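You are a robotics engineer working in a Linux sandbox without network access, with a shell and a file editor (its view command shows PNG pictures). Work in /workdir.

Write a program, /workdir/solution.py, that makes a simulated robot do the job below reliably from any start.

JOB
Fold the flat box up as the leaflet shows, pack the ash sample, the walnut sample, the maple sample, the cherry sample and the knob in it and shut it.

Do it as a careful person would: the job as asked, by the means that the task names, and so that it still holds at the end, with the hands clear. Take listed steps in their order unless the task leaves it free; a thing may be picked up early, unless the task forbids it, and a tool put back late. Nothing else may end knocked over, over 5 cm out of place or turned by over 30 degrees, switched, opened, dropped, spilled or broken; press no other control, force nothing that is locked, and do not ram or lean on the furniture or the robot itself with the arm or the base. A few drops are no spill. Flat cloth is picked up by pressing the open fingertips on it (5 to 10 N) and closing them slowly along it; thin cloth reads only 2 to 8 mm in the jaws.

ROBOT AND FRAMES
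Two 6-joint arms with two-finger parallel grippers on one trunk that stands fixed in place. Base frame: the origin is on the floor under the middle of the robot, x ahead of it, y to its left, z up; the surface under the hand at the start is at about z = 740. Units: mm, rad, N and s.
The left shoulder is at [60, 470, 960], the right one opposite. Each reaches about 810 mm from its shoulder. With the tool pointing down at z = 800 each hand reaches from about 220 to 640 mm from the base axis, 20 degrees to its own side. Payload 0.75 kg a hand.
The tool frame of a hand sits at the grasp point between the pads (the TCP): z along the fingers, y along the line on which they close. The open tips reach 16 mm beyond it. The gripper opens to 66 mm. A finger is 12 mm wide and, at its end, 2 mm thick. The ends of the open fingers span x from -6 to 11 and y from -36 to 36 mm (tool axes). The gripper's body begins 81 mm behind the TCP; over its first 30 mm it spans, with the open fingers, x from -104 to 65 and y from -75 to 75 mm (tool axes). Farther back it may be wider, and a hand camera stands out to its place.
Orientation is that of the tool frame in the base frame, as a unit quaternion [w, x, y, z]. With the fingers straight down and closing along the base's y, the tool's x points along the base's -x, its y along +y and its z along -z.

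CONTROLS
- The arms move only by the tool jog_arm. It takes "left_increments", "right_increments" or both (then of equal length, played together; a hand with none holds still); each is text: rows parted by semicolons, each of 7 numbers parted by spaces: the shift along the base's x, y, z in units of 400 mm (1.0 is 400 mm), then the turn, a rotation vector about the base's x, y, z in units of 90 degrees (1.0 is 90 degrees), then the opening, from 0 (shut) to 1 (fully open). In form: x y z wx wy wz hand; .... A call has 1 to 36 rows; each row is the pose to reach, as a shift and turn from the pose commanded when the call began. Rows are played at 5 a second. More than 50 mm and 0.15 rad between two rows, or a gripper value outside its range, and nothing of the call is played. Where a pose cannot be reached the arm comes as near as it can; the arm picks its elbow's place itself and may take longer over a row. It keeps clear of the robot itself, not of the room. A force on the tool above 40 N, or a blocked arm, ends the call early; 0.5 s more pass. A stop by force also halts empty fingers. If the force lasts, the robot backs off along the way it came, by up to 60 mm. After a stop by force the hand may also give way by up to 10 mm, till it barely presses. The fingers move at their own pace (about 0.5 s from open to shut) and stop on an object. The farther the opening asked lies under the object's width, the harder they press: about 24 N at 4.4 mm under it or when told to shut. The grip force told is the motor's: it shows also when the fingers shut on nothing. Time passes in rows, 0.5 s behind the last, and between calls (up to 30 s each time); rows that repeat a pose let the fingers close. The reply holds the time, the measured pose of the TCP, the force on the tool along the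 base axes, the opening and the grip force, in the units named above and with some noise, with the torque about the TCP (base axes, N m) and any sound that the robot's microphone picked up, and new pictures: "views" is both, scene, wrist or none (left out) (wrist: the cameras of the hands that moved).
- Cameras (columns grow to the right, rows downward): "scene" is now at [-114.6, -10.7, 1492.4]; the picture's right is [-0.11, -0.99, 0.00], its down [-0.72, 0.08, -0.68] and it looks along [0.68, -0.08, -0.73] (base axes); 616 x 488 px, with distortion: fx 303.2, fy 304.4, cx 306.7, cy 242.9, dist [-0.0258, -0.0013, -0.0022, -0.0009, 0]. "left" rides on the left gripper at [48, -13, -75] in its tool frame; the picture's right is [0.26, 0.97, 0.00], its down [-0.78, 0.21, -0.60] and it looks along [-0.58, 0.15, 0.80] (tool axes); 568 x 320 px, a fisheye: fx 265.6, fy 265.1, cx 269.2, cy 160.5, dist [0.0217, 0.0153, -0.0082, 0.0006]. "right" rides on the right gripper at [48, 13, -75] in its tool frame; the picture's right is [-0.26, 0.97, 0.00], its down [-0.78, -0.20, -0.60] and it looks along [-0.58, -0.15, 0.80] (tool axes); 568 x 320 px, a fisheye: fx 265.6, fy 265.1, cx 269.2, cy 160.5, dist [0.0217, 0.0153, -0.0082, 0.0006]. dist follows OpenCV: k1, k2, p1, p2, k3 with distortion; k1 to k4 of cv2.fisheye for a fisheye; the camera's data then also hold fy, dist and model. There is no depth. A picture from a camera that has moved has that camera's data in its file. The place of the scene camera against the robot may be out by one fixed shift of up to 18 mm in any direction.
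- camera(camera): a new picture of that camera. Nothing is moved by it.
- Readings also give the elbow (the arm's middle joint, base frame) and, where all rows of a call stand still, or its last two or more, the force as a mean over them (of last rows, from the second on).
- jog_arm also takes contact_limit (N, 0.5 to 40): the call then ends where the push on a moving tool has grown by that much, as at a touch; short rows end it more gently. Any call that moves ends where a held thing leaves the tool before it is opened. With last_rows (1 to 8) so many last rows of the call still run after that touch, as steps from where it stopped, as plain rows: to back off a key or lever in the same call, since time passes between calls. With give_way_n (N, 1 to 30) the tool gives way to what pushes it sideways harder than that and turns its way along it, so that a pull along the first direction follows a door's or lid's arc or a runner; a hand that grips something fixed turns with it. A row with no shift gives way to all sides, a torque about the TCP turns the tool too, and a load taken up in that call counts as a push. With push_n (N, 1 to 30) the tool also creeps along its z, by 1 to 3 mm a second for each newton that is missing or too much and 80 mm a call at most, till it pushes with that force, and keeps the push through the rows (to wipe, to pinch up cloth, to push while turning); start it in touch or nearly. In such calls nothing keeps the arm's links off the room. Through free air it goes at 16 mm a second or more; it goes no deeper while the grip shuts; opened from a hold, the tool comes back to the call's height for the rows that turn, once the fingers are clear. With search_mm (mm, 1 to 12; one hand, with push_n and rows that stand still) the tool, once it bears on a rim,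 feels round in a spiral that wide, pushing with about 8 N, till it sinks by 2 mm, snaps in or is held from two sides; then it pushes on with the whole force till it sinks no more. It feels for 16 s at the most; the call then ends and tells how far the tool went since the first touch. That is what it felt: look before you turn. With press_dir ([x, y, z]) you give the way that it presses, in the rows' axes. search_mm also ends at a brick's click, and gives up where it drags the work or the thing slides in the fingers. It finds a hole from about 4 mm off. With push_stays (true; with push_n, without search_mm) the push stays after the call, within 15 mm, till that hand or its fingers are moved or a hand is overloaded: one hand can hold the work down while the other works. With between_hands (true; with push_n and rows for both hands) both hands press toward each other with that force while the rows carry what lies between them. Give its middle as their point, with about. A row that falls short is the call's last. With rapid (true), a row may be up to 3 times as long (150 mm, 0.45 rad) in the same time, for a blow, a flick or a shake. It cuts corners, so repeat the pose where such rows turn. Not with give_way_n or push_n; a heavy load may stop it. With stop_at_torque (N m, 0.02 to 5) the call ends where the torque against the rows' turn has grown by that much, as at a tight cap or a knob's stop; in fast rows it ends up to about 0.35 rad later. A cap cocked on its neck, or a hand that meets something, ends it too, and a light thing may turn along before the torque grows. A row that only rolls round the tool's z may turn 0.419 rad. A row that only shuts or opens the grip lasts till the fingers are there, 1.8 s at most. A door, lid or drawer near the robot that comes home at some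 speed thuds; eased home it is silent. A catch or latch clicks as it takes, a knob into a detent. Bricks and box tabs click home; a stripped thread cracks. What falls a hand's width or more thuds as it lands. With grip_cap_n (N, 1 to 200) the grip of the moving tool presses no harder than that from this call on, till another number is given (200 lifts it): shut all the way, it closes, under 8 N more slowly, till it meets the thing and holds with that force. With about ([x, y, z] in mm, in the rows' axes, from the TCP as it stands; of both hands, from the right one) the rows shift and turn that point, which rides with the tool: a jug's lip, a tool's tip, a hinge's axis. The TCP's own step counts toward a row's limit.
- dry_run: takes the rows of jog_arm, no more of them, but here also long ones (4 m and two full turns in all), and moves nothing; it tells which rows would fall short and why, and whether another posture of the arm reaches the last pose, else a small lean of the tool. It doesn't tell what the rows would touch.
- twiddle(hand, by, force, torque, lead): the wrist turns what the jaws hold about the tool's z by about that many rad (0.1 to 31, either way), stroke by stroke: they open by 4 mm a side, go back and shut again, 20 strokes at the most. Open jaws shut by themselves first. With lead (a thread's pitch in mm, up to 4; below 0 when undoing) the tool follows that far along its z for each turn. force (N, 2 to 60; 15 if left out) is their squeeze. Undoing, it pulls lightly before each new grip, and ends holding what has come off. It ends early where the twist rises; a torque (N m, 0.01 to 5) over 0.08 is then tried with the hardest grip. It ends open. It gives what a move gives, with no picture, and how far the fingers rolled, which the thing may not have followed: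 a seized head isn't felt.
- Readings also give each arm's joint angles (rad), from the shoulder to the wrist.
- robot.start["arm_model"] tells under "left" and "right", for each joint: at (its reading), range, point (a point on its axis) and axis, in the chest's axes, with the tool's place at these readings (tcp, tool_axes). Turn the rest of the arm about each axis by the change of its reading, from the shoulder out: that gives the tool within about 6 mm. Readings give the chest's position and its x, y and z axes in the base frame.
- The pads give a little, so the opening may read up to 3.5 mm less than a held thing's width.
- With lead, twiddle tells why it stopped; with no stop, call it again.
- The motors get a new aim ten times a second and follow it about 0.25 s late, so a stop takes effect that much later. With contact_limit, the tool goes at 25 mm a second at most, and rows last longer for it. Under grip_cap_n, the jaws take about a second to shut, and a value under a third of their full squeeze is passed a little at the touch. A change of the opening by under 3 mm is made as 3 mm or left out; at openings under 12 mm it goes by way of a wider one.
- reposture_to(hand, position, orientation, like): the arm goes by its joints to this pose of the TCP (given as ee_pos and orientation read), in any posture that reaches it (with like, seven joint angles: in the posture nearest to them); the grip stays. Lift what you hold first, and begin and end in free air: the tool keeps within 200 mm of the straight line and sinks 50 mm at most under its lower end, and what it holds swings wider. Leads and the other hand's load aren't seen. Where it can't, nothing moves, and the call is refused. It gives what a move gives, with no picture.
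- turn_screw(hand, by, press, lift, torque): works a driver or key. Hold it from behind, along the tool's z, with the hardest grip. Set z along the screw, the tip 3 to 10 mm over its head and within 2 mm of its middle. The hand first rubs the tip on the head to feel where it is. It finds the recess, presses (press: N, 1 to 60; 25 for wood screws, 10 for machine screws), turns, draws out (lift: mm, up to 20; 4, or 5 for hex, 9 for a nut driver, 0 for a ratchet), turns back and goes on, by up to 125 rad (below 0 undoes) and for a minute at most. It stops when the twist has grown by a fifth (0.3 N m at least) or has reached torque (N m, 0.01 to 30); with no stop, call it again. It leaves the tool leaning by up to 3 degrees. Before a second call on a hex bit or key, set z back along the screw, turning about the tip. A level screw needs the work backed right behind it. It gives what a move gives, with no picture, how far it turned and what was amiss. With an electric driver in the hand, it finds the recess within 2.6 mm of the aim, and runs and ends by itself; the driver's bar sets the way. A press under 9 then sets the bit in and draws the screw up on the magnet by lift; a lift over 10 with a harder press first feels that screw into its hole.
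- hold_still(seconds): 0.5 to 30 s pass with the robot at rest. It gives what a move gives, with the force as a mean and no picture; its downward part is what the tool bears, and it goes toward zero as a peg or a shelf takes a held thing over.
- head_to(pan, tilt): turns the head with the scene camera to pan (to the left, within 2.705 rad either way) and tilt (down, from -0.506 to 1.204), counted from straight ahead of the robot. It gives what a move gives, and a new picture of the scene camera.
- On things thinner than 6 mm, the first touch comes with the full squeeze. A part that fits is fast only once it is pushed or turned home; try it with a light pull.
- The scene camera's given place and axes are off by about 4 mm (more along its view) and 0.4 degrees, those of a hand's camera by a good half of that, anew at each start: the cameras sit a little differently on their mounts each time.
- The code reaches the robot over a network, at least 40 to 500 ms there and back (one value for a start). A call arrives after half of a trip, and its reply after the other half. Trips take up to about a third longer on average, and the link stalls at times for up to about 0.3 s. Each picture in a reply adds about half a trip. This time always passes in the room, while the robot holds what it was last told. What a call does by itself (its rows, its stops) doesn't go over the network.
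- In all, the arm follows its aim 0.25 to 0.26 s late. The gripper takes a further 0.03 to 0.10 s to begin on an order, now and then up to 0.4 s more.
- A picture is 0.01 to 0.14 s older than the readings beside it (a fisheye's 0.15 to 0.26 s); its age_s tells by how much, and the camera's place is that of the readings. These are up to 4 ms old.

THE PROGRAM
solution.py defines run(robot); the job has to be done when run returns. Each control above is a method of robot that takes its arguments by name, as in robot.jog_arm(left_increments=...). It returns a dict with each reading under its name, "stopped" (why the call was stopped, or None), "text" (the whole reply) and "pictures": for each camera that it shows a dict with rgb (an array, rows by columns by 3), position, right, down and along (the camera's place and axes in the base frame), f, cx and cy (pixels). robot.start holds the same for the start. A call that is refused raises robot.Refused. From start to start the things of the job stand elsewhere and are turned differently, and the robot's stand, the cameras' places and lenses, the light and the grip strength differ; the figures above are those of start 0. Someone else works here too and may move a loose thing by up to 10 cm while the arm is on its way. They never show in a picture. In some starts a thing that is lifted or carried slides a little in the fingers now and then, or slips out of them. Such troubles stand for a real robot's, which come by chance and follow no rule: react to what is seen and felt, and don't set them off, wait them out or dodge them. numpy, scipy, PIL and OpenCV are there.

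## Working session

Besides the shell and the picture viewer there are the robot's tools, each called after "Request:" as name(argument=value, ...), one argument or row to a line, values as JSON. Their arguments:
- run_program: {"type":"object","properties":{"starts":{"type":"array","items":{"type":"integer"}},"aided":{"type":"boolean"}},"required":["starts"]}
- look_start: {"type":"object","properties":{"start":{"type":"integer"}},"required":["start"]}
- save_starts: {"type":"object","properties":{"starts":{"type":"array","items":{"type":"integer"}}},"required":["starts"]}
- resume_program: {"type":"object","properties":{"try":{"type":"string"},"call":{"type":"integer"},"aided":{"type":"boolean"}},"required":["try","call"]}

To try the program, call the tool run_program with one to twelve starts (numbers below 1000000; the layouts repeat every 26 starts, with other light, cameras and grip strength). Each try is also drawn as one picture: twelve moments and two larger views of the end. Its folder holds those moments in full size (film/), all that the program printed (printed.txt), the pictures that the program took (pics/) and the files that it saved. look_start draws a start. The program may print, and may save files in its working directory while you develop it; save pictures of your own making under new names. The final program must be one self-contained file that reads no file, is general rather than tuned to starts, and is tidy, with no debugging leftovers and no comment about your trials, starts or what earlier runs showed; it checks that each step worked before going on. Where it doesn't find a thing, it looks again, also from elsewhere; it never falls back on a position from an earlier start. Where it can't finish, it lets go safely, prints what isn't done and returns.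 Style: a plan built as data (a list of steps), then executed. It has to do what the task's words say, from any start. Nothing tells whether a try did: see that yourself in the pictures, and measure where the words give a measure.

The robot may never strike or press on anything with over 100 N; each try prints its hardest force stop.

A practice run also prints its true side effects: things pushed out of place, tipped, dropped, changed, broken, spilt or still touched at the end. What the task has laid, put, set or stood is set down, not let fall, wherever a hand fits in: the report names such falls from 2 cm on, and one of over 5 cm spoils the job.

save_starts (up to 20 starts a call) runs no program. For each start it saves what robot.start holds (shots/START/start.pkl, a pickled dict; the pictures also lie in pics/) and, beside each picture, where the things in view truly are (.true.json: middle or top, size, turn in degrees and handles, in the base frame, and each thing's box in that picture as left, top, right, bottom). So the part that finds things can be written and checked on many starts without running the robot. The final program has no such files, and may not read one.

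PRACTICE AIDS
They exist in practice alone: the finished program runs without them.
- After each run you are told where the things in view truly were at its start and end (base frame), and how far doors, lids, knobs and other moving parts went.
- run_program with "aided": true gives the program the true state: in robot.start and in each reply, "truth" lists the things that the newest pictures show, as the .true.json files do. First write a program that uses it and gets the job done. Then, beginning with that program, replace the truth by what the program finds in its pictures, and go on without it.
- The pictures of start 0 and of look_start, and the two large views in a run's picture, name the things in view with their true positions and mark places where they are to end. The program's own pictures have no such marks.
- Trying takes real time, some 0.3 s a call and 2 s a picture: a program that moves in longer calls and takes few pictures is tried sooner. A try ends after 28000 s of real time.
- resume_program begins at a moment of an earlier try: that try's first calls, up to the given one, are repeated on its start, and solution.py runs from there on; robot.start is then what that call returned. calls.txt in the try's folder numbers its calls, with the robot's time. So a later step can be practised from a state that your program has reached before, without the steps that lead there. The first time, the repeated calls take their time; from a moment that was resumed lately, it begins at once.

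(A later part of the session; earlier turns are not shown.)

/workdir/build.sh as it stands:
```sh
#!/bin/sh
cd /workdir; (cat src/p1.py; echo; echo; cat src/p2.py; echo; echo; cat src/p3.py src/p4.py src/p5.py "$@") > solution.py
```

```bash
cd /workdir && ls && wc -l src/*.py && diff -rq src keep/src_070
```

```text
boxm.py
build.sh
calib.pkl
cals.py
clr.py
cover.py
dev.py
dry.py
e1.py
e10.py
e11.py
e12.py
e13.py
e14.py
e15.py
e16.py
e2.py
e3.py
e4.py
e5.py
e6.py
e7.py
e8.py
e9.py
ed.py
errm.py
errm2.py
fine.py
fold.py
fr.py
jl.py
keep
kin.py
l2.sh
lg.sh
lib0.py
lib1.py
lib2.py
log.txt
mk.py
mk.sh
mkcal.py
mkr.py
mkstate.py
mock.py
mont.py
mv.py
off.py
off2.py
outl.py
ov.py
parts.py
pics
rc.py
runs
shots
solution.py
src
st1.py
st9.py
start0
stf.py
t1.py
t2.py
t3.py
top.py
tv1.py
tv2.py
tv3.py
tv4.py
tv5.py
tv6.py
vt.py
x.py
  123 src/dev.py
   30 src/inject.py
  226 src/p1.py
  269 src/p2.py
  284 src/p3.py
  524 src/p4.py
  638 src/p5.py
 2094 total
Files src/dev.py and keep/src_070/dev.py differ
Files src/p5.py and keep/src_070/p5.py differ
```

```bash
cd /workdir && diff keep/src_070/p5.py src/p5.py; grep -n "^def \|^class \|^    def " src/p5.py
```

```text
250,252c250,252
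<     """Two creases lie close together at the top, and the outer one has to give first. Only a
<     push close to them favours it."""
<     hand, finger = job.left, np.sign(UPRIGHT[1, 1])
---
>     """Two creases lie close together at the top, and the outer one has to give even where it is the
>     stiffer. So the finger pushes close to them, and pulls along the inner wall as it goes round."""
>     hand, finger, hinge = job.left, np.sign(UPRIGHT[1, 1]), np.array([0, 91.5, 52.5])
261,264c261,269
<     for rolled in np.linspace(rest + 20, 125, 10):
<         inward, down = [np.interp(rolled, [45, 90], span) for span in ((7, 0), (10, 13))]
<         job.push(hand, behind_inner_wall(90, rolled, 10), -Y * inward - Z * down, gap=50,
<                  finger=finger, rows=2)
---
>     lever = (hand.now(finger) - hinge)[1:]
>     for angle in np.linspace(np.clip(heading(lever), 100, 150), 185, 8):
>         job.push(hand, hinge + np.clip(norm(lever), 14, 23) * raised(Y, angle),
>                  4 * raised(Y, angle) + 9 * raised(Y, angle + 90), gap=50, finger=finger, rows=2)
>     job.play(2)
>     job.push(hand, behind_inner_wall(85, 70, 10), NO_FORCE, finger=finger, rows=5)  # frees the ears
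>     job.play(2)
>     for rolled in np.linspace(80, 125, 6):
>         job.push(hand, behind_inner_wall(90, rolled, 10), -13 * Z, finger=finger, rows=2)
9:def rest_after(bend):
13:class Crease:
17:    def __init__(self, job, hand, place, outward, length, tool):
23:    def at(self, angle, radius):
27:    def tip(self):
32:    def push(self, point, force, angle=0, **how):
36:    def slipped(self):
40:    def force(self, angle):
47:    def engage(self, rest, creases=1):
57:    def lift(self, creases):
93:    def overlapping(self, angle):
101:    def angle(self):
107:    def follow(self, angle, force, step):
111:    def bend(self, most):
123:    def bear_down(self, most):
133:    def let_back(self, most):
141:def fold_panel(job, panel, place, most, least, roll, lean=(0, 0), toe=(-3, -3)):
147:    def tool(angle):
162:def fold_ear(job, hand, panel, roll, most=170):
168:    def astride(angle, back=0):
205:def on_inner_wall(front, rolled, radius, off):
212:def behind_inner_wall(front, rolled, radius):
219:def look_at_front(job, *hands):
226:def raise_front_wall(job):
249:def crease_wall_top(job):
281:def roll_past_ears(job, finger, front, rest):
286:    def roll(stages):
310:def roll_inner_wall(job):
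341:def lock_tabs(job):
376:def on_lid(back, lid, distance, off=0):
382:def behind_lid(axes, back, lid, distance):
388:def lift_lid(job):
392:    def on_flap(back):
415:def push_lid_up(job):
421:    def under(back, overlap):
437:def raise_back_wall(job):
448:def push_sprung_lid_up(job):
460:def swing_lid_over(job):
464:    def lower(angles):
485:def on_top(lid):
490:def lower_lid(job, margin, **how):
496:def tuck_flap(job):
501:    def astride(lid, flap):
529:def look_at_lid(job):
539:def shut_lid(job):
616:def carry_out(job, step):
632:def run(robot):
```

```bash
cd /workdir && sed -n 200,375p keep/src_070/p5.py; sed -n 575,640p keep/src_070/p5.py
```

```text
    box.angles[panel] = rest_after(most)
    job.look(hand, bent=[panel])
    job.expect(panel, 65)


def on_inner_wall(front, rolled, radius, off):
    """A point off the inner wall's outer face, for the front wall's angle and how far the inner
    wall is rolled over against it."""
    return (np.array([0, 91.5, 1.5]) + 51 * raised(Y, front) + 7.5 * raised(Y, front + min(rolled * 0.78, 97))
            + radius * raised(Y, front + rolled) - off * raised(Y, front + rolled + 90))


def behind_inner_wall(front, rolled, radius):
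    """Where the tip of an upright finger is that pushes the inner wall, radius from its crease."""
    if front + rolled >= 90:
        return on_inner_wall(front, rolled, radius, 1.5)
    return on_inner_wall(front, rolled, 48.5, 1.5) - Z * (48.5 - radius)


def look_at_front(job, *hands):
    """The front wall's angle, and how far the inner wall is rolled over against it."""
    angles = job.box.angles
    job.look(*hands, bent=["front wall", "wall top"])
    return angles["front wall"], angles["wall top"] + angles["inner wall"]


def raise_front_wall(job):
    """Lifts the inner wall's edge and pushes on till the front wall has been upright."""
    front, rolled = look_at_front(job)
    if front > 35:
        return
    crease = Crease(job, job.left, (0, 144.5), Y, 54, lambda angle: UPRIGHT)
    crease.engage(min(front + rolled, 45), creases=2)
    crease.bend(55)
    for front in range(5, 91, 5):
        crease.push(behind_inner_wall(front, np.interp(front, [0, 50], [55, 38]), 35),
                    -Y * np.interp(front, [0, 45], [4, 2]), step=5,
                    gap=np.interp(front, [45, 80], [FULL_GAP, 30]))
        if front % 30 == 0:
            job.play()
    for front in (80, 65, 50, 35):
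        crease.push(behind_inner_wall(front, 20, 35), NO_FORCE, step=8)
    job.left.by(Z * 70, step=15)
    job.play()
    job.box.angles.update({"front wall": 47.0, "wall top": 14.0, "inner wall": 10.0})
    look_at_front(job, job.left)
    job.expect("front wall", 35)


def crease_wall_top(job):
    """Two creases lie close together at the top, and the outer one has to give first. Only a
    push close to them favours it."""
    hand, finger = job.left, np.sign(UPRIGHT[1, 1])
    front, rest = look_at_front(job)
    start = behind_inner_wall(front, rest, 10) + Y * 16
    job.hover(hand, start, UPRIGHT, FULL_GAP, finger)
    job.descend(hand, start - Z * 4, UPRIGHT, finger)
    for angle in np.linspace(front, 88, 10):
        job.push(hand, behind_inner_wall(angle, np.interp(angle, [front, 70], [rest, rest + 15]), 10),
                 -Y * np.interp(angle, [front, 70], [1, 3.5]), finger=finger, step=5)
    job.play()
    for rolled in np.linspace(rest + 20, 125, 10):
        inward, down = [np.interp(rolled, [45, 90], span) for span in ((7, 0), (10, 13))]
        job.push(hand, behind_inner_wall(90, rolled, 10), -Y * inward - Z * down, gap=50,
                 finger=finger, rows=2)
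    job.play(2)
    pressed = heading((hand.now(finger) - on_inner_wall(90, 80, 0, 0))[1:]) % 360 - 90
    job.box.angles.update({"front wall": 48.0, "wall top": 0.36 * pressed, "inner wall": 0.18 * pressed})
    for front, rolled in [(90, a) for a in (110, 90, 70, 55)] + [(a, 50) for a in (75, 60, 45, 35)]:
        job.push(hand, behind_inner_wall(front, rolled, 13), hand.force * 0.5 * (front > 60),
                 finger=finger, step=5)
    hand.by(Z * 70, step=15)
    job.play()
    job.expect("wall top", 42)


def roll_past_ears(job, finger, front, rest):
    """The finger has to bear down on the inner wall, since only friction pulls the front wall
    upright. Pulled too hard, that swings an ear in, on whose edge the inner wall then lands."""
    hand, first = job.left, max(110, rest + 25)

    def roll(stages):
        for rolled, radius, spare in stages:
            tip = on_inner_wall(90, rolled, radius, 1.5)
            hand.line(tip, gap=92 - tip[1] + max(spare, 0), force=-6 * Z, finger=finger, step=4)

    stages = np.linspace((first, 28, 25), (158, 41, -20), 13)
    for upright, tug in ((89, 1.5), (87, 0.5), (85, 0)):
        path = np.linspace((front, rest + 10, 1), (upright, first, 5), 10)
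        for angle, rolled, down in path:
            hand.line(on_inner_wall(angle, rolled, 28, 2.5), force=-tug * Y - down * Z, finger=finger, step=5)
        job.play()
        if hand.now()[1] < hand.aim()[0][1] - 18:
            raise Setback("the finger has slid off the inner wall")
        roll(stages[1:6])
        job.play()
        if hand.now()[2] < max(39, hand.aim()[0][2] + 6):
            roll(stages[6:])
            job.play(2)
            return
        for angle, rolled, _ in path[::-1]:
            hand.line(on_inner_wall(angle, rolled, 28, 5), gap=FULL_GAP, force=NO_FORCE, finger=finger)
    raise Setback("an ear is in the way of the inner wall")


def roll_inner_wall(job):
    """The back of one finger rolls the inner wall over the ears; then both pinch it home."""
    hand, finger, angles = job.left, -np.sign(UPRIGHT[1, 1]), job.box.angles
    front, rest = look_at_front(job)
    if front > 80 and rest > 160:
        return
    start = on_inner_wall(front, rest, 28, 18)
    job.hover(hand, start, UPRIGHT, FULL_GAP, finger, 50)
    hand.line(start, UPRIGHT, finger=finger, step=15)
    job.play(settle=True)
    roll_past_ears(job, finger, front, rest)
    sprung = {"front wall": 52.0, "wall top": 52.0, "inner wall": 40.0}
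    angles.update(sprung)
    for gap, push in ((18, 3), (0, 8), (0, 12), (0, 15), (22, 6), (0, 15), (0, 15), (0, 15)):
        if hand.width > 12:             # the tabs scrape over the base, so the arm helps
            job.push(hand, np.array([0, 93 - max(gap, 14) / 2, 12]), Y * push, gap=gap, rows=3)
            job.play(2 if gap else 6)
    pinched = hand.width
    job.push(hand, hand.aim()[0], NO_FORCE, rows=3)
    hand.line(np.array([0, 72, 14.0]), gap=60, rows=4)
    job.play(2)
    hand.by(Z * 70, step=15)
    job.play()
    if 6 < pinched < 14:
        angles.update({"front wall": 90.0, "wall top": 72.0, "inner wall": 108.0})
        job.look(hand, bent=["front wall"])
    if angles["front wall"] < 80:
        angles.update(sprung)
        raise Setback("the inner wall does not lie against the front wall")


def lock_tabs(job):
    """Pushes the inner wall down between the fingers till both tabs click, and flattens its top."""
    hand, point, axes = job.left, np.array([0, 89, 16.0]), leaning(Y, X, 0, 3)
    if job.rig.clicks < 2:
        job.hover(hand, point, axes, 35, height=58)
        job.descend(hand, point - Z * 4, axes)
        hand.line(gap=0, rows=2)
        job.play(5, grip_cap_n=12)
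        for force in (8, 14, 20, 25, 30):
            if job.rig.clicks < 2 and hand.now()[2] > 7:
                hand.line(hand.now(), force=-Z * force, rows=2)
                job.play(2)
        hand.line(hand.now(), force=NO_FORCE, rows=2)
        hand.line(gap=35, rows=3)
        job.play(2, grip_cap_n=200)
        hand.by(Z * 70, step=15)
        job.play()
    point, axes = np.array([0, 85, 54.0]), leaning(X, Y, 0)
    job.hover(hand, point, axes, FULL_GAP, height=35)
    job.press(hand, point, axes, FULL_GAP, 23)
    job.ease(hand)
    hand.by(Z * 40, step=10)
    job.play()
    if job.rig.clicks < 2:
        raise Setback("the tabs have not both clicked")
    job.box.angles.update({"wall top": 88.0, "inner wall": 92.0})


# ---------------------------------------------------------------- the lid

# How the lid may rest: open, or held down by its flap.
LID_SHAPES = ([{"back wall": 32 + 0.4 * lid, "lid": lid, "flap": 57.0} for lid in np.arange(1.0, 54, 13)]
              + [{"back wall": 87.0, "lid": lid, "flap": 88.0} for lid in np.arange(78.0, 95, 2)])


def on_lid(back, lid, distance, off=0):
    """A point of the lid at a distance from its crease, or off it toward the inside."""
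    return (np.array([0, -91.5, 1.5]) + 51.3 * raised(-Y, back) + distance * raised(-Y, back + lid)
            + off * raised(-Y, back + lid + 90))

PLAN = [
    Step("calibrate the arms", None, None, calibrate),
    Step("clear a place to fold", None, None, set_aside, attempts=10),
    Step("fold the near side", FOR_NEAR_SIDE, BASE_FAR, fold_panel,
         dict(panel="near side", place=5, most=160, least=72, roll=-1, lean=(0, 35))),
    Step("fold the near back ear", FOR_NEAR_SIDE, BASE_FAR, fold_ear,
         dict(hand="right", panel="near back ear", roll=-1)),
    Step("fold the far side", FOR_FAR_SIDE, BASE_NEAR, fold_panel,
         dict(panel="far side", place=5, most=158, least=72, roll=1, lean=(12, 35))),
    Step("fold the far back ear", FOR_FAR_SIDE, BASE_NEAR, fold_ear,
         dict(hand="right", panel="far back ear", roll=1)),
    Step("fold the far front ear", FOR_FRONT, BASE_BACK, fold_ear,
         dict(hand="left", panel="far front ear", roll=1, most=160)),
    Step("fold the near front ear", FOR_FRONT, BASE_BACK, fold_ear,
         dict(hand="left", panel="near front ear", roll=-1, most=160)),
    Step("raise the front wall", FOR_FRONT, BASE_BACK, raise_front_wall),
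    Step("crease the top of the front wall", FOR_FRONT, BASE_BACK, crease_wall_top),
    Step("roll the inner wall over the ears", FOR_FRONT, BASE_BACK, roll_inner_wall),
    Step("lock the tabs", FOR_FRONT, BASE_BACK, lock_tabs),
    Step("fold the far wing", FOR_LID, LID_NEAR, fold_panel,
         dict(panel="far wing", place=-215, most=171, least=80, roll=1, lean=(12, 30))),
    Step("fold the near wing", FOR_LID, LID_FAR, fold_panel,
         dict(panel="near wing", place=-215, most=171, least=80, roll=-1, lean=(0, 30))),
    Step("fold the flap", FOR_LID, LID_MIDDLE, fold_panel,
         dict(panel="flap", place=0, most=120, least=45, roll=-1, toe=(-3, -15))),
    Step("lift the lid", FOR_LID, BASE_MIDDLE, lift_lid),
    Step("raise the back wall", FOR_LID, BASE_MIDDLE, raise_back_wall),
    Step("pack the ash sample", FOR_LID, None, pack, dict(name="ash sample", place=0), attempts=8),
    Step("pack the walnut sample", FOR_LID, None, pack, dict(name="walnut sample", place=1), attempts=8),
    Step("pack the maple sample", FOR_LID, None, pack, dict(name="maple sample", place=2), attempts=8),
    Step("pack the cherry sample", FOR_LID, None, pack, dict(name="cherry sample", place=3), attempts=8),
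    Step("pack the knob", FOR_LID, None, pack, dict(name="knob", place=4), attempts=8),
    Step("shut the lid", None, None, shut_lid, attempts=6),
]


def carry_out(job, step):
    """Tries a step a few times; returns whether it worked."""
    for _ in range(step.attempts):
        try:
            job.prepare(step.station, step.hold)
            step.action(job, **step.details)
            return True
        except Exception as trouble:    # whatever it is, the hands have to let go
            print(f"{step.title}: {trouble}")
            try:
                job.recover()
            except (Setback, job.robot.Refused) as trouble:
                print(f"backing out: {trouble}")
    return False


def run(robot):
    job = Job(robot)
    for number, step in enumerate(PLAN):
        if not carry_out(job, step):
            print("Not done:", "; ".join(left.title for left in PLAN[number:]))
            return
    print("The box is folded, packed and shut.")
```

```bash
cd /workdir && cat src/p1.py | sed -n 1,230p
```

```text
"""Fold a flat mailer box, pack four wood samples and a knob in it, and shut it.

The program finds the blank, calibrates both arms against its outline, clears a place to work,
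and then runs PLAN. Card springs back, so every crease that has to stand is bent well past its
angle. Each step looks first, checks its result, and is tried again after a setback.

Lengths are in mm, forces in N, joint angles in rad and all other angles in degrees. The box has
its own axes: u across it, away from the robot, and v from the lid toward the front wall.
"""
import re
from collections import namedtuple

import cv2
import numpy as np
from scipy.ndimage import binary_fill_holes
from scipy.spatial import cKDTree
from scipy.spatial.transform import Rotation

X, Y, Z = np.eye(3)
NO_FORCE = np.zeros(3)
TABLE = 740.0


class Setback(Exception):
    """A step did not go as planned."""


# ---------------------------------------------------------------- geometry

def sin(angle):
    return np.sin(np.radians(angle))


def cos(angle):
    return np.cos(np.radians(angle))


def heading(v):
    return np.degrees(np.arctan2(v[1], v[0]))


def wrap(angle, period=360):
    return (angle + period / 2) % period - period / 2


def norm(v):
    return np.linalg.norm(v, axis=-1)


def unit(v):
    return v / np.maximum(norm(v), 1e-9)[..., None]


def spin(vector):
    """The matrix of a rotation vector in rad."""
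    return cv2.Rodrigues(np.array(vector, float))[0]


def about(axis, angle):
    return spin(axis * np.radians(angle))


def turn(end, start):
    """The rotation vector that takes one orientation to another."""
    return Rotation.from_matrix(end @ start.T).as_rotvec()


def frame(fingers, closing):
    """The tool's axes from the way its fingers point and the line on which they close."""
    z = unit(fingers)
    y = unit(closing - z * (closing @ z))
    return np.column_stack([np.cross(y, z), y, z])


def pointing(azimuth, tilt=0, roll=0):
    """A tool whose fingers point toward an azimuth, tilted from straight down."""
    return about(Z, azimuth) @ about(Y, 180 - tilt) @ about(Z, roll)


def leaning(closing, side, tilt, toe=0, roll=1):
    """A tool that leans to one side; toe turns its tips toward the closing direction."""
    z = -Z * cos(tilt) - side * sin(tilt)
    return frame(z * cos(toe) + closing * sin(toe), roll * (closing * cos(toe) - z * sin(toe)))


def raised(outward, angle):
    """The way along a panel that lay flat toward outward and has been raised by an angle."""
    return outward * cos(angle) + Z * sin(angle)


# ---------------------------------------------------------------- the things

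def mirrored(half):
    return half + [(-u, v) for u, v in half[::-1]]


def box_layout():
    """Each panel of the blank: its parent, a point on its crease, its outward way, its outline."""
    panels = {
        "base": (None, None, None, mirrored([(91.5, 91.5), (91.5, -91.5)])),
        "front wall": ("base", (0, 91.5), (0, 1), mirrored([(90, 142.5), (90, 91.5)])),
        "wall top": ("front wall", (0, 142.5), (0, 1), mirrored([(89, 150), (89, 142.5)])),
        "inner wall": ("wall top", (0, 150), (0, 1), mirrored([(86.1, 198.5), (88.5, 150)])),
        "back wall": ("base", (0, -91.5), (0, -1), mirrored([(90, -91.5), (90, -142.8)])),
        "lid": ("back wall", (0, -142.8), (0, -1), mirrored([(87, -142.8), (87, -316)])),
        "flap": ("lid", (0, -316), (0, -1), mirrored([(81.5, -316), (70, -357.8)]))}
    side = [(91.5, 88.3), (142.5, 88.3), (142.5, -88.3), (91.5, -88.3)]
    ear = [(95.5, 88.3), (95.5, 147.8), (130.4, 147.8), (140.5, 127.5), (140.5, 88.3)]
    wing = [(87, -147.2), (104.4, -157.3), (116.6, -172.1), (129.3, -196.2), (129.3, -292.2),
            (87, -314.5)]
    tab = [(33, 198.5), (33, 201.5), (67, 201.5), (67, 198.5)]
    for name, s in (("near", -1), ("far", 1)):
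        panels[f"{name} side"] = ("base", (91.5 * s, 0), (s, 0), np.multiply(side, (s, 1)))
        panels[f"{name} wing"] = ("lid", (87 * s, 0), (s, 0), np.multiply(wing, (s, 1)))
        panels[f"{name} tab"] = ("inner wall", (0, 198.5), (0, 1), np.multiply(tab, (s, 1)))
        for end, t in (("front", 1), ("back", -1)):
            panels[f"{name} {end} ear"] = (f"{name} side", (0, 88.3 * t), (0, t),
                                           np.multiply(ear, (s, t)))
    return panels


PANELS = box_layout()


class Prism:
    """A convex outline with a thickness, with points along its rims and over its top."""

    def __init__(self, outline, thickness, spacing):
        corners = np.array(outline, float)
        sides = np.roll(corners, -1, axis=0) - corners
        normals = unit(sides[:, ::-1] * [1, -1])
        normals *= np.sign(((corners - corners.mean(0)) * normals).sum(1))[:, None]
        half = thickness / 2
        self.normals = np.vstack([np.c_[normals, np.zeros(len(corners))], Z, -Z])
        self.offsets = np.r_[(corners * normals).sum(1), half, half]
        rim = [(*(corner + side * (k + 0.5) / n), z, *unit(side), 0)
               for corner, side in zip(corners, sides)
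               for n in [max(1, int(norm(side) / spacing))] for k in range(n) for z in (half, -half)]
        self.rim, self.along = np.hsplit(np.array(rim), 2)
        axes = [np.arange(lo + spacing / 2, hi, spacing * 2) for lo, hi in
                zip(corners.min(0), corners.max(0))]
        grid = np.array([(u, v, half) for u in axes[0] for v in axes[1]]).reshape(-1, 3)
        self.top = grid[(grid @ self.normals[:-2].T < self.offsets[:-2]).all(1)]

    def hit(self, origin, rays):
        """Which rays, in the prism's own axes, pass through it."""
        slope = rays @ self.normals.T + 1e-12
        depth = (self.offsets - self.normals @ origin) / slope
        entry = np.where(slope < 0, depth, 0).max(1)
        return np.maximum(entry, 0) < np.where(slope > 0, depth, np.inf).min(1)


class Body:
    """Prisms that lie on the table at a pose: x, y and yaw."""
    warmth = 0.11

    def __init__(self, name, prisms=None):
        self.name, self.prisms = name, prisms
        self.pose, self.floor = np.zeros(3), TABLE

    @property
    def axes(self):
        return about(Z, self.pose[2])

    def at(self, u, v, height=0):
        return np.array([*self.pose[:2], self.floor]) + self.axes @ [u, v, height]

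    def local(self, point):
        return (point - self.at(0, 0)) @ self.axes

    def hit(self, origin, rays, names=None):
        hit = np.zeros(len(rays), bool)
        for name, (axes, shift) in self.places().items():
            if names is None or name in names:
                hit |= self.prisms[name].hit((origin - shift) @ axes, rays @ axes)
        return hit

    def rims(self):
        """Points along all rims, and the way each rim runs there."""
        placed = [(self.prisms[name], *place) for name, place in self.places().items()]
        return (np.vstack([shift + prism.rim @ axes.T for prism, axes, shift in placed]),
                np.vstack([prism.along @ axes.T for prism, axes, shift in placed]))

    def surface(self):
        return np.vstack([shift + self.prisms[name].top @ axes.T
                          for name, (axes, shift) in self.places().items()])


class Box(Body):
    def __init__(self):
        super().__init__("box", {name: Prism(panel[3], 3, 6) for name, panel in PANELS.items()})
        self.angles = dict.fromkeys(PANELS, 0.0)

    def places(self):
        places = {"base": (self.axes, self.at(0, 0, 1.5))}
        for name, (parent, crease, outward, _) in PANELS.items():
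            if parent:
                axes, shift = places[parent]
                fold = about(np.array([outward[1], -outward[0], 0.0]), self.angles[name])
                crease = np.array([*crease, 0.0])
                places[name] = (axes @ fold, shift + axes @ (crease - fold @ crease))
        return places


class Thing(Body):
    """A sample or the knob, in tiers of length, width, bottom and top. Its u axis is its long
    way; the fingers close across that."""
    warmth = 0.05

    def __init__(self, name, tiers):
        self.tiers = tiers
        self.seen = self.packed = self.lost_over_box = False
        self.blocked = 0                # how many places in the box had no room for it
        length, self.width, _, self.height = tiers[-1]
        self.round = length == self.width
        super().__init__(name, {k: Prism(self.outline(*tier[:2]), tier[3] - tier[2], 3)
                                for k, tier in enumerate(tiers)})
        self.ring = Prism(self.outline(length + 22, self.width + 22), 0, 6).rim[::2] + Z * self.height / 2

    def outline(self, length, width):
        if self.round:
            return [(width / 2 * cos(a), width / 2 * sin(a)) for a in range(0, 360, 15)]
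        return mirrored([(length / 2, width / 2), (length / 2, -width / 2)])

    def places(self):
        return {k: (self.axes, self.at(0, 0, (tier[2] + tier[3]) / 2)) for k, tier in enumerate(self.tiers)}
```

```bash
cd /workdir && cp src/p5.py keep/p5_074.py && cp keep/src_070/p5.py src/p5.py && ./build.sh && md5sum solution.py keep/solution_070.py; cat src/p3.py
```

```text
95ec11cc3c46db65c64fb135c2fcc8df  solution.py
95ec11cc3c46db65c64fb135c2fcc8df  keep/solution_070.py
# ---------------------------------------------------------------- seeing

SCENE_DOUBT = np.repeat([10, 0.007], 3)     # shift and turn of the scene camera


class View:
    """A picture with the place of its camera, balanced by the table's colour in all pictures
    that this camera has taken."""

    def __init__(self, picture, hand, errors, whites):
        self.lens, self.hand = picture, hand
        self.errors = hand.errors if hand else errors
        self.told = (np.array(picture["position"], float),
                     np.column_stack([picture[axis] for axis in ("right", "down", "along")]))
        if hand:
            self.q = hand.measured
            tcp, axes = forward(hand.name, self.q)
            self.told = (self.told[0] - tcp) @ axes, axes.T @ self.told[1]
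        self.slack = np.zeros(6)
        self.slack_doubt = np.repeat([0.8, 0.003] if hand else [1.2, 0.0005], 3)
        self.place()
        rgb = cv2.GaussianBlur(picture["rgb"].astype(np.float32), (0, 0), 0.7)
        whites.append(self.white(rgb))
        self.rgb = balanced(rgb, np.median(whites, axis=0).astype(np.float32))

    def place(self):
        """Works out the camera's pose from the known errors, and this picture's own slack."""
        errors, (eye, axes) = self.errors, self.told
        eye, axes = eye + errors[-6:-3], spin(errors[-3:]) @ axes
        if self.hand:
            tcp, tool = true_pose(self.hand.name, self.q, errors)
            eye, axes = tcp + tool @ eye, tool @ axes
        self.eye, self.axes = eye - axes @ self.slack[:3], axes @ spin(-self.slack[3:])

    def on_table(self, rays):
        """Which rays end on the free part of the table."""
        x, y, _ = (self.eye + rays * ((TABLE - self.eye[2]) / np.minimum(rays[:, 2:], -1e-3))).T
        return (np.abs(x - 465) < 175) & (np.abs(y + 150) < 500)

    def white(self, rgb):
        pixels = np.mgrid[0:rgb.shape[1]:4, 0:rgb.shape[0]:4].reshape(2, -1).T
        pixels = pixels[self.on_table(self.rays(pixels))]
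        colours = np.vstack([rgb[pixels[:, 1], pixels[:, 0]], [1, 1, 1]])
        level = np.percentile(colours[:, 2], 97)
        white = colours[colours[:, 2] >= 0.76 * level]
        unclipped = white[white.max(1) < 250]
        white = unclipped if len(unclipped) > 30 else white
        return np.median(white / white[:, 2:], axis=0) * level

    def pixels(self, points):
        """Where points in the camera's own axes show."""
        (x, y, z), k = np.moveaxis(points, -1, 0), self.lens["dist"]
        if self.lens["model"] == "fisheye":
            radius = np.hypot(x, y) + 1e-9
            angle = np.minimum(np.arctan2(radius, z), 1.6)
            scale = angle * np.polyval([*k[3::-1], 1], angle ** 2) / radius
            a, b = x * scale, y * scale
        else:
            x, y = x / np.maximum(z, 1), y / np.maximum(z, 1)
            r2 = x * x + y * y
            scale = 1 + r2 * (k[0] + r2 * k[1])
            a = x * scale + 2 * k[2] * x * y + k[3] * (r2 + 2 * x * x)
            b = y * scale + 2 * k[3] * x * y + k[2] * (r2 + 2 * y * y)
        return np.stack([a * self.lens["f"] + self.lens["cx"],
                         b * self.lens["fy"] + self.lens["cy"]], axis=-1)

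    def project(self, points):
        return self.pixels((points - self.eye) @ self.axes)

    def rays(self, pixels):
        lens = self.lens
        if len(pixels) == 0:
            return np.zeros((0, 3))
        matrix = np.array([[lens["f"], 0, lens["cx"]], [0, lens["fy"], lens["cy"]], [0, 0, 1]])
        undistort = cv2.fisheye.undistortPoints if lens["model"] == "fisheye" else cv2.undistortPoints
        flat = undistort(np.array(pixels, float).reshape(-1, 1, 2), matrix, np.array(lens["dist"]))
        return np.c_[flat[:, 0], np.ones(len(flat))] @ self.axes.T

    def inside(self, pixels, margin=0):
        return ((pixels >= margin) & (pixels < np.array(self.rgb.shape[1::-1]) - 1 - margin)).all(-1)

    def evidence(self, body):
        """A map that is 1 where the body's material shows, -1 on the table, and 0 on the arms."""
        material, table = classify(self.rgb, body.warmth)
        if isinstance(body, Thing):     # its label belongs to it
            material = binary_fill_holes(material)
        return np.subtract(material, table & ~material, dtype=np.float32)

    def sample(self, image, points):
        pixels = self.project(points)
        inside = self.inside(pixels)
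        index = np.rint(pixels * inside[..., None]).astype(int)
        return image[index[..., 1], index[..., 0]] * inside


def balanced(rgb, white):
    """Colours as shares of the table's. Glare clips the red first and pales the rest, so there
    the red is made up from what tint is left between green and blue."""
    red, green, blue = np.moveaxis(rgb / white, -1, 0)
    glare = np.clip((rgb.max(-1) - 228) / 14, 0, 1)
    tint = np.minimum(green - blue, (rgb[..., 1] - rgb[..., 2]) / 255)
    lacking = np.maximum(blue + np.clip(5 * tint, 0, 0.14) - red, 0)
    return np.dstack([red + glare * lacking, green, blue])


def classify(rgb, warmth):
    """Which balanced colours are card or wood, and which are the table."""
    red, blue = rgb[..., 0], rgb[..., 2]
    warm = (red - blue) / (red + blue + 0.02)
    return (warm > warmth) & (red - blue > 0.06), (np.abs(warm) < 0.7 * warmth) & (blue > 0.42)


def edges(view, body, reach):
    """Looks for the body's silhouette up to reach pixels from where it should be.

    Returns the rim points that were found, their pixels, the silhouette's normals there, and
    the number of points at which the picture plainly disagrees."""
    points, along = body.rims()
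    pixels = view.project(points)
    normals = unit((view.project(points + along) - pixels)[:, ::-1] * [1, -1])
    index = np.nonzero(view.inside(pixels, 4))[0]

    def covered(offset):
        return body.hit(view.eye, view.rays(pixels[index] + normals[index] * offset))

    ahead, behind = covered(0.2), covered(-0.2)
    normals[index[ahead]] *= -1
    index = index[ahead != behind]
    index = index[~covered(4) & covered(-3)]
    pixels, normals = pixels[index], normals[index]
    if len(index) == 0:
        return index, pixels, normals, 0
    offsets = np.arange(-reach - 3, reach + 3.1, 0.5)
    lines = (pixels[:, None] + normals[:, None] * offsets[:, None]).astype(np.float32)
    colours = cv2.remap(view.rgb, lines[..., 0], lines[..., 1], cv2.INTER_LINEAR)
    material, table = classify(colours, body.warmth)
    tint = colours[..., 0] - colours[..., 2]
    drop = tint[:, 4:-8] - tint[:, 8:-4]
    before, here, after = drop[:, :-2], drop[:, 1:-1], drop[:, 2:]
    valid = (here >= before) & (here > after) & material[:, 2:-12] & table[:, 13:-1]
    best = np.argmax(here * valid / (1 + (offsets[7:-7] / reach) ** 2), axis=1)
    row = np.arange(len(index))
    found = valid[row, best] & (here[row, best] > 0.02)
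    bulge = np.minimum(before - 2 * here + after, -1e-9)[row, best]
    shift = offsets[7:-7][best] + 0.25 * (before - after)[row, best] / bulge
    beyond = view.on_table(view.rays(lines[:, -1]))
    wrong = ~found & (table[:, :6].all(1) | material[:, -6:].all(1) & beyond)
    return index[found], (pixels + normals * shift[:, None])[found], normals[found], wrong.sum()


def adjust(views, body, unknowns, reaches):
    """Fits the body's silhouette to the pictures.

    An unknown is an array or dict, a key into it, and how far its value may be off. Returns how
    many points of each picture agree with the result, and how many disagree."""
    start = np.array([store[key] for store, key, _ in unknowns], float)
    doubt = np.concatenate([[u[2] for u in unknowns]] + [view.slack_doubt for view in views])
    count = len(unknowns)

    def in_cameras(found):
        points = body.rims()[0]
        for view in views:
            view.place()
        return np.vstack([(points[f[0]] - view.eye) @ view.axes for view, f in zip(views, found)])

    for reach in reaches:
        found = [edges(view, body, reach if view.hand else min(reach, 2 + reach / 4)) for view in views]
        points = in_cameras(found)
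        parts = np.split(np.arange(len(points)), np.cumsum([len(f[0]) for f in found])[:-1])
        miss, slopes = np.zeros(len(points)), np.zeros((len(points), 3))
        matrix = np.zeros((len(points), len(doubt)))
        for k, (view, part, (_, pixels, normals, _)) in enumerate(zip(views, parts, found)):
            across = [((view.pixels(points[part] + step) - pixels) * normals).sum(1)
                      for step in (0, X, Y, Z)]
            miss[part], slopes[part] = across[0], np.transpose(across[1:] - across[0])
            matrix[part, count + 6 * k:count + 6 * k + 6] = np.c_[
                slopes[part], np.cross(points[part], slopes[part])] * view.slack_doubt
        for k, (store, key, spread) in enumerate(unknowns):
            store[key] += spread / 100
            matrix[:, k] = ((in_cameras(found) - points) * slopes).sum(1) * 100
            store[key] -= spread / 100
        now = np.concatenate([[store[key] for store, key, _ in unknowns] - start]
                             + [view.slack for view in views]) / doubt
        step = np.zeros(len(doubt))
        for scale in np.geomspace(reach / 2, max(0.5, reach / 8), 6):
            weighted = matrix.T / (1 + ((miss + matrix @ step) / scale) ** 2) / (scale + 0.5) ** 2
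            step = -np.linalg.solve(weighted @ matrix + np.eye(len(step)), weighted @ miss + now)
        miss, step = miss + matrix @ step, step * doubt
        for (store, key, _), change in zip(unknowns, step):
            store[key] += change
        for view, change in zip(views, step[count:].reshape(-1, 6)):
            view.slack += change
            view.place()
    agree = np.array([(np.abs(miss[part]) < 1.2).sum() for part in parts])
    return agree, np.array([len(part) + f[3] for part, f in zip(parts, found)]) - agree


def pose_unknowns(body, shift=15, yaw=6):
    return [(body.pose, 0, shift), (body.pose, 1, shift), (body.pose, 2, yaw)]


def search(views, body, spans, step, yaws, hide=()):
    """Moves the body to the pose on a grid that fits the pictures best; returns its score.

    Small things must also have table around them, and what is in hide does not count."""
    points = body.local(body.surface())
    points = points[::len(points) // 200 + 1]
    weights = np.full(len(points), 1 / len(points))
    if isinstance(body, Thing):
        points = np.vstack([points, body.ring])
        weights = np.r_[weights, np.full(len(body.ring), -1 / len(body.ring))] / 2
    grid = np.array(np.meshgrid(*[np.arange(lo, hi + 1, step) for lo, hi in spans], body.floor))
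    grid = grid.reshape(3, -1).T
    scores = np.zeros((len(yaws), len(grid)))
    for view in views:
        image = view.evidence(body)
        for other in hide:
            pixels = np.argwhere(image > 0)
            image[tuple(pixels[other.hit(view.eye, view.rays(pixels[:, ::-1]))].T)] = -1
        for score, yaw in zip(scores, yaws):
            score += view.sample(image, grid[:, None] + points @ about(Z, yaw).T) @ weights
    k, n = np.unravel_index(scores.argmax(), scores.shape)
    body.pose[:] = *grid[n, :2], yaws[k]
    return scores[k, n] / len(views)


def around(body, shift):
    return [(value - shift, value + shift) for value in body.pose[:2]]


def align(view, box):
    """Turns and shifts an uncalibrated hand camera till the blank shows where it should.
    Returns whether it then does."""
    points = box.surface()[::3]
    image = cv2.GaussianBlur(view.evidence(box), (0, 0), 2)
    rim = box.rims()[0][::4]
    ring = rim + unit(rim - box.at(0, -80, 1.5)) * 20
    ring = ring[~np.any([box.hit(point + Z * 50, -Z[None]) for point in ring], axis=1)]
    tcp = true_pose(view.hand.name, view.q, view.errors)[0]
    best = np.zeros(3)
    for size in (0.035, 0.012):
        twists = best + size * (np.indices((7, 7, 7)).reshape(3, -1).T - 3)
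        turns = Rotation.from_rotvec(-twists).as_matrix().transpose(0, 2, 1)
        on, off = [view.sample(image, tcp + (p - tcp) @ turns).mean(1) for p in (points, ring)]
        best = twists[(on - off / 2 - norm(twists) / 5).argmax()]
    view.slack[3:] = -best @ view.axes
    view.slack[:3] = -np.cross(best, view.eye - tcp) @ view.axes
    view.place()
    usual, view.slack_doubt = view.slack_doubt, np.repeat([10, 0.05], 3)
    agree, disagree = adjust([view], box, [], (24, 12, 6, 3))
    view.slack_doubt = usual
    return agree[0] > 50 + 2 * disagree[0]


def likeness(views, box, shapes):
    """How well the box's silhouette explains the pictures in each of these shapes, which give
    angles for the same creases."""
    carried = list(shapes[0])
    for name, (parent, *_) in PANELS.items():
        if parent in carried:
            carried.append(name)
    scores = np.zeros(len(shapes))
    for view in views:
        image = view.evidence(box)
        image[::2] *= view.hand is None
        stride = 3 if view.hand else 1
        pixels = np.argwhere(image[::stride, ::stride]) * stride
        rays = view.rays(pixels[:, ::-1])
        reach = box.at(0, -80) - view.eye
        near = norm(np.cross(unit(rays), reach)) < 320
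        rays, values = rays[near], image[tuple(pixels[near].T)]
        free = ~box.hit(view.eye, rays, set(PANELS) - set(carried))
        for k, shape in enumerate(shapes):
            box.angles.update(shape)
            scores[k] += values[free] @ box.hit(view.eye, rays[free], carried)
    return scores


def find_angle(views, box, panel):
    """Of the angles that explain the pictures best, takes the one nearest to the expected angle."""
    expected, angles = box.angles[panel], np.arange(-40, 131, 5)
    scores = likeness(views, box, [{panel: angle} for angle in angles])
    good = angles[scores >= scores.max() - 0.2 * np.ptp(scores) - 8]
    box.angles[panel] = float(np.clip(expected, good.min(), good.max()))
```

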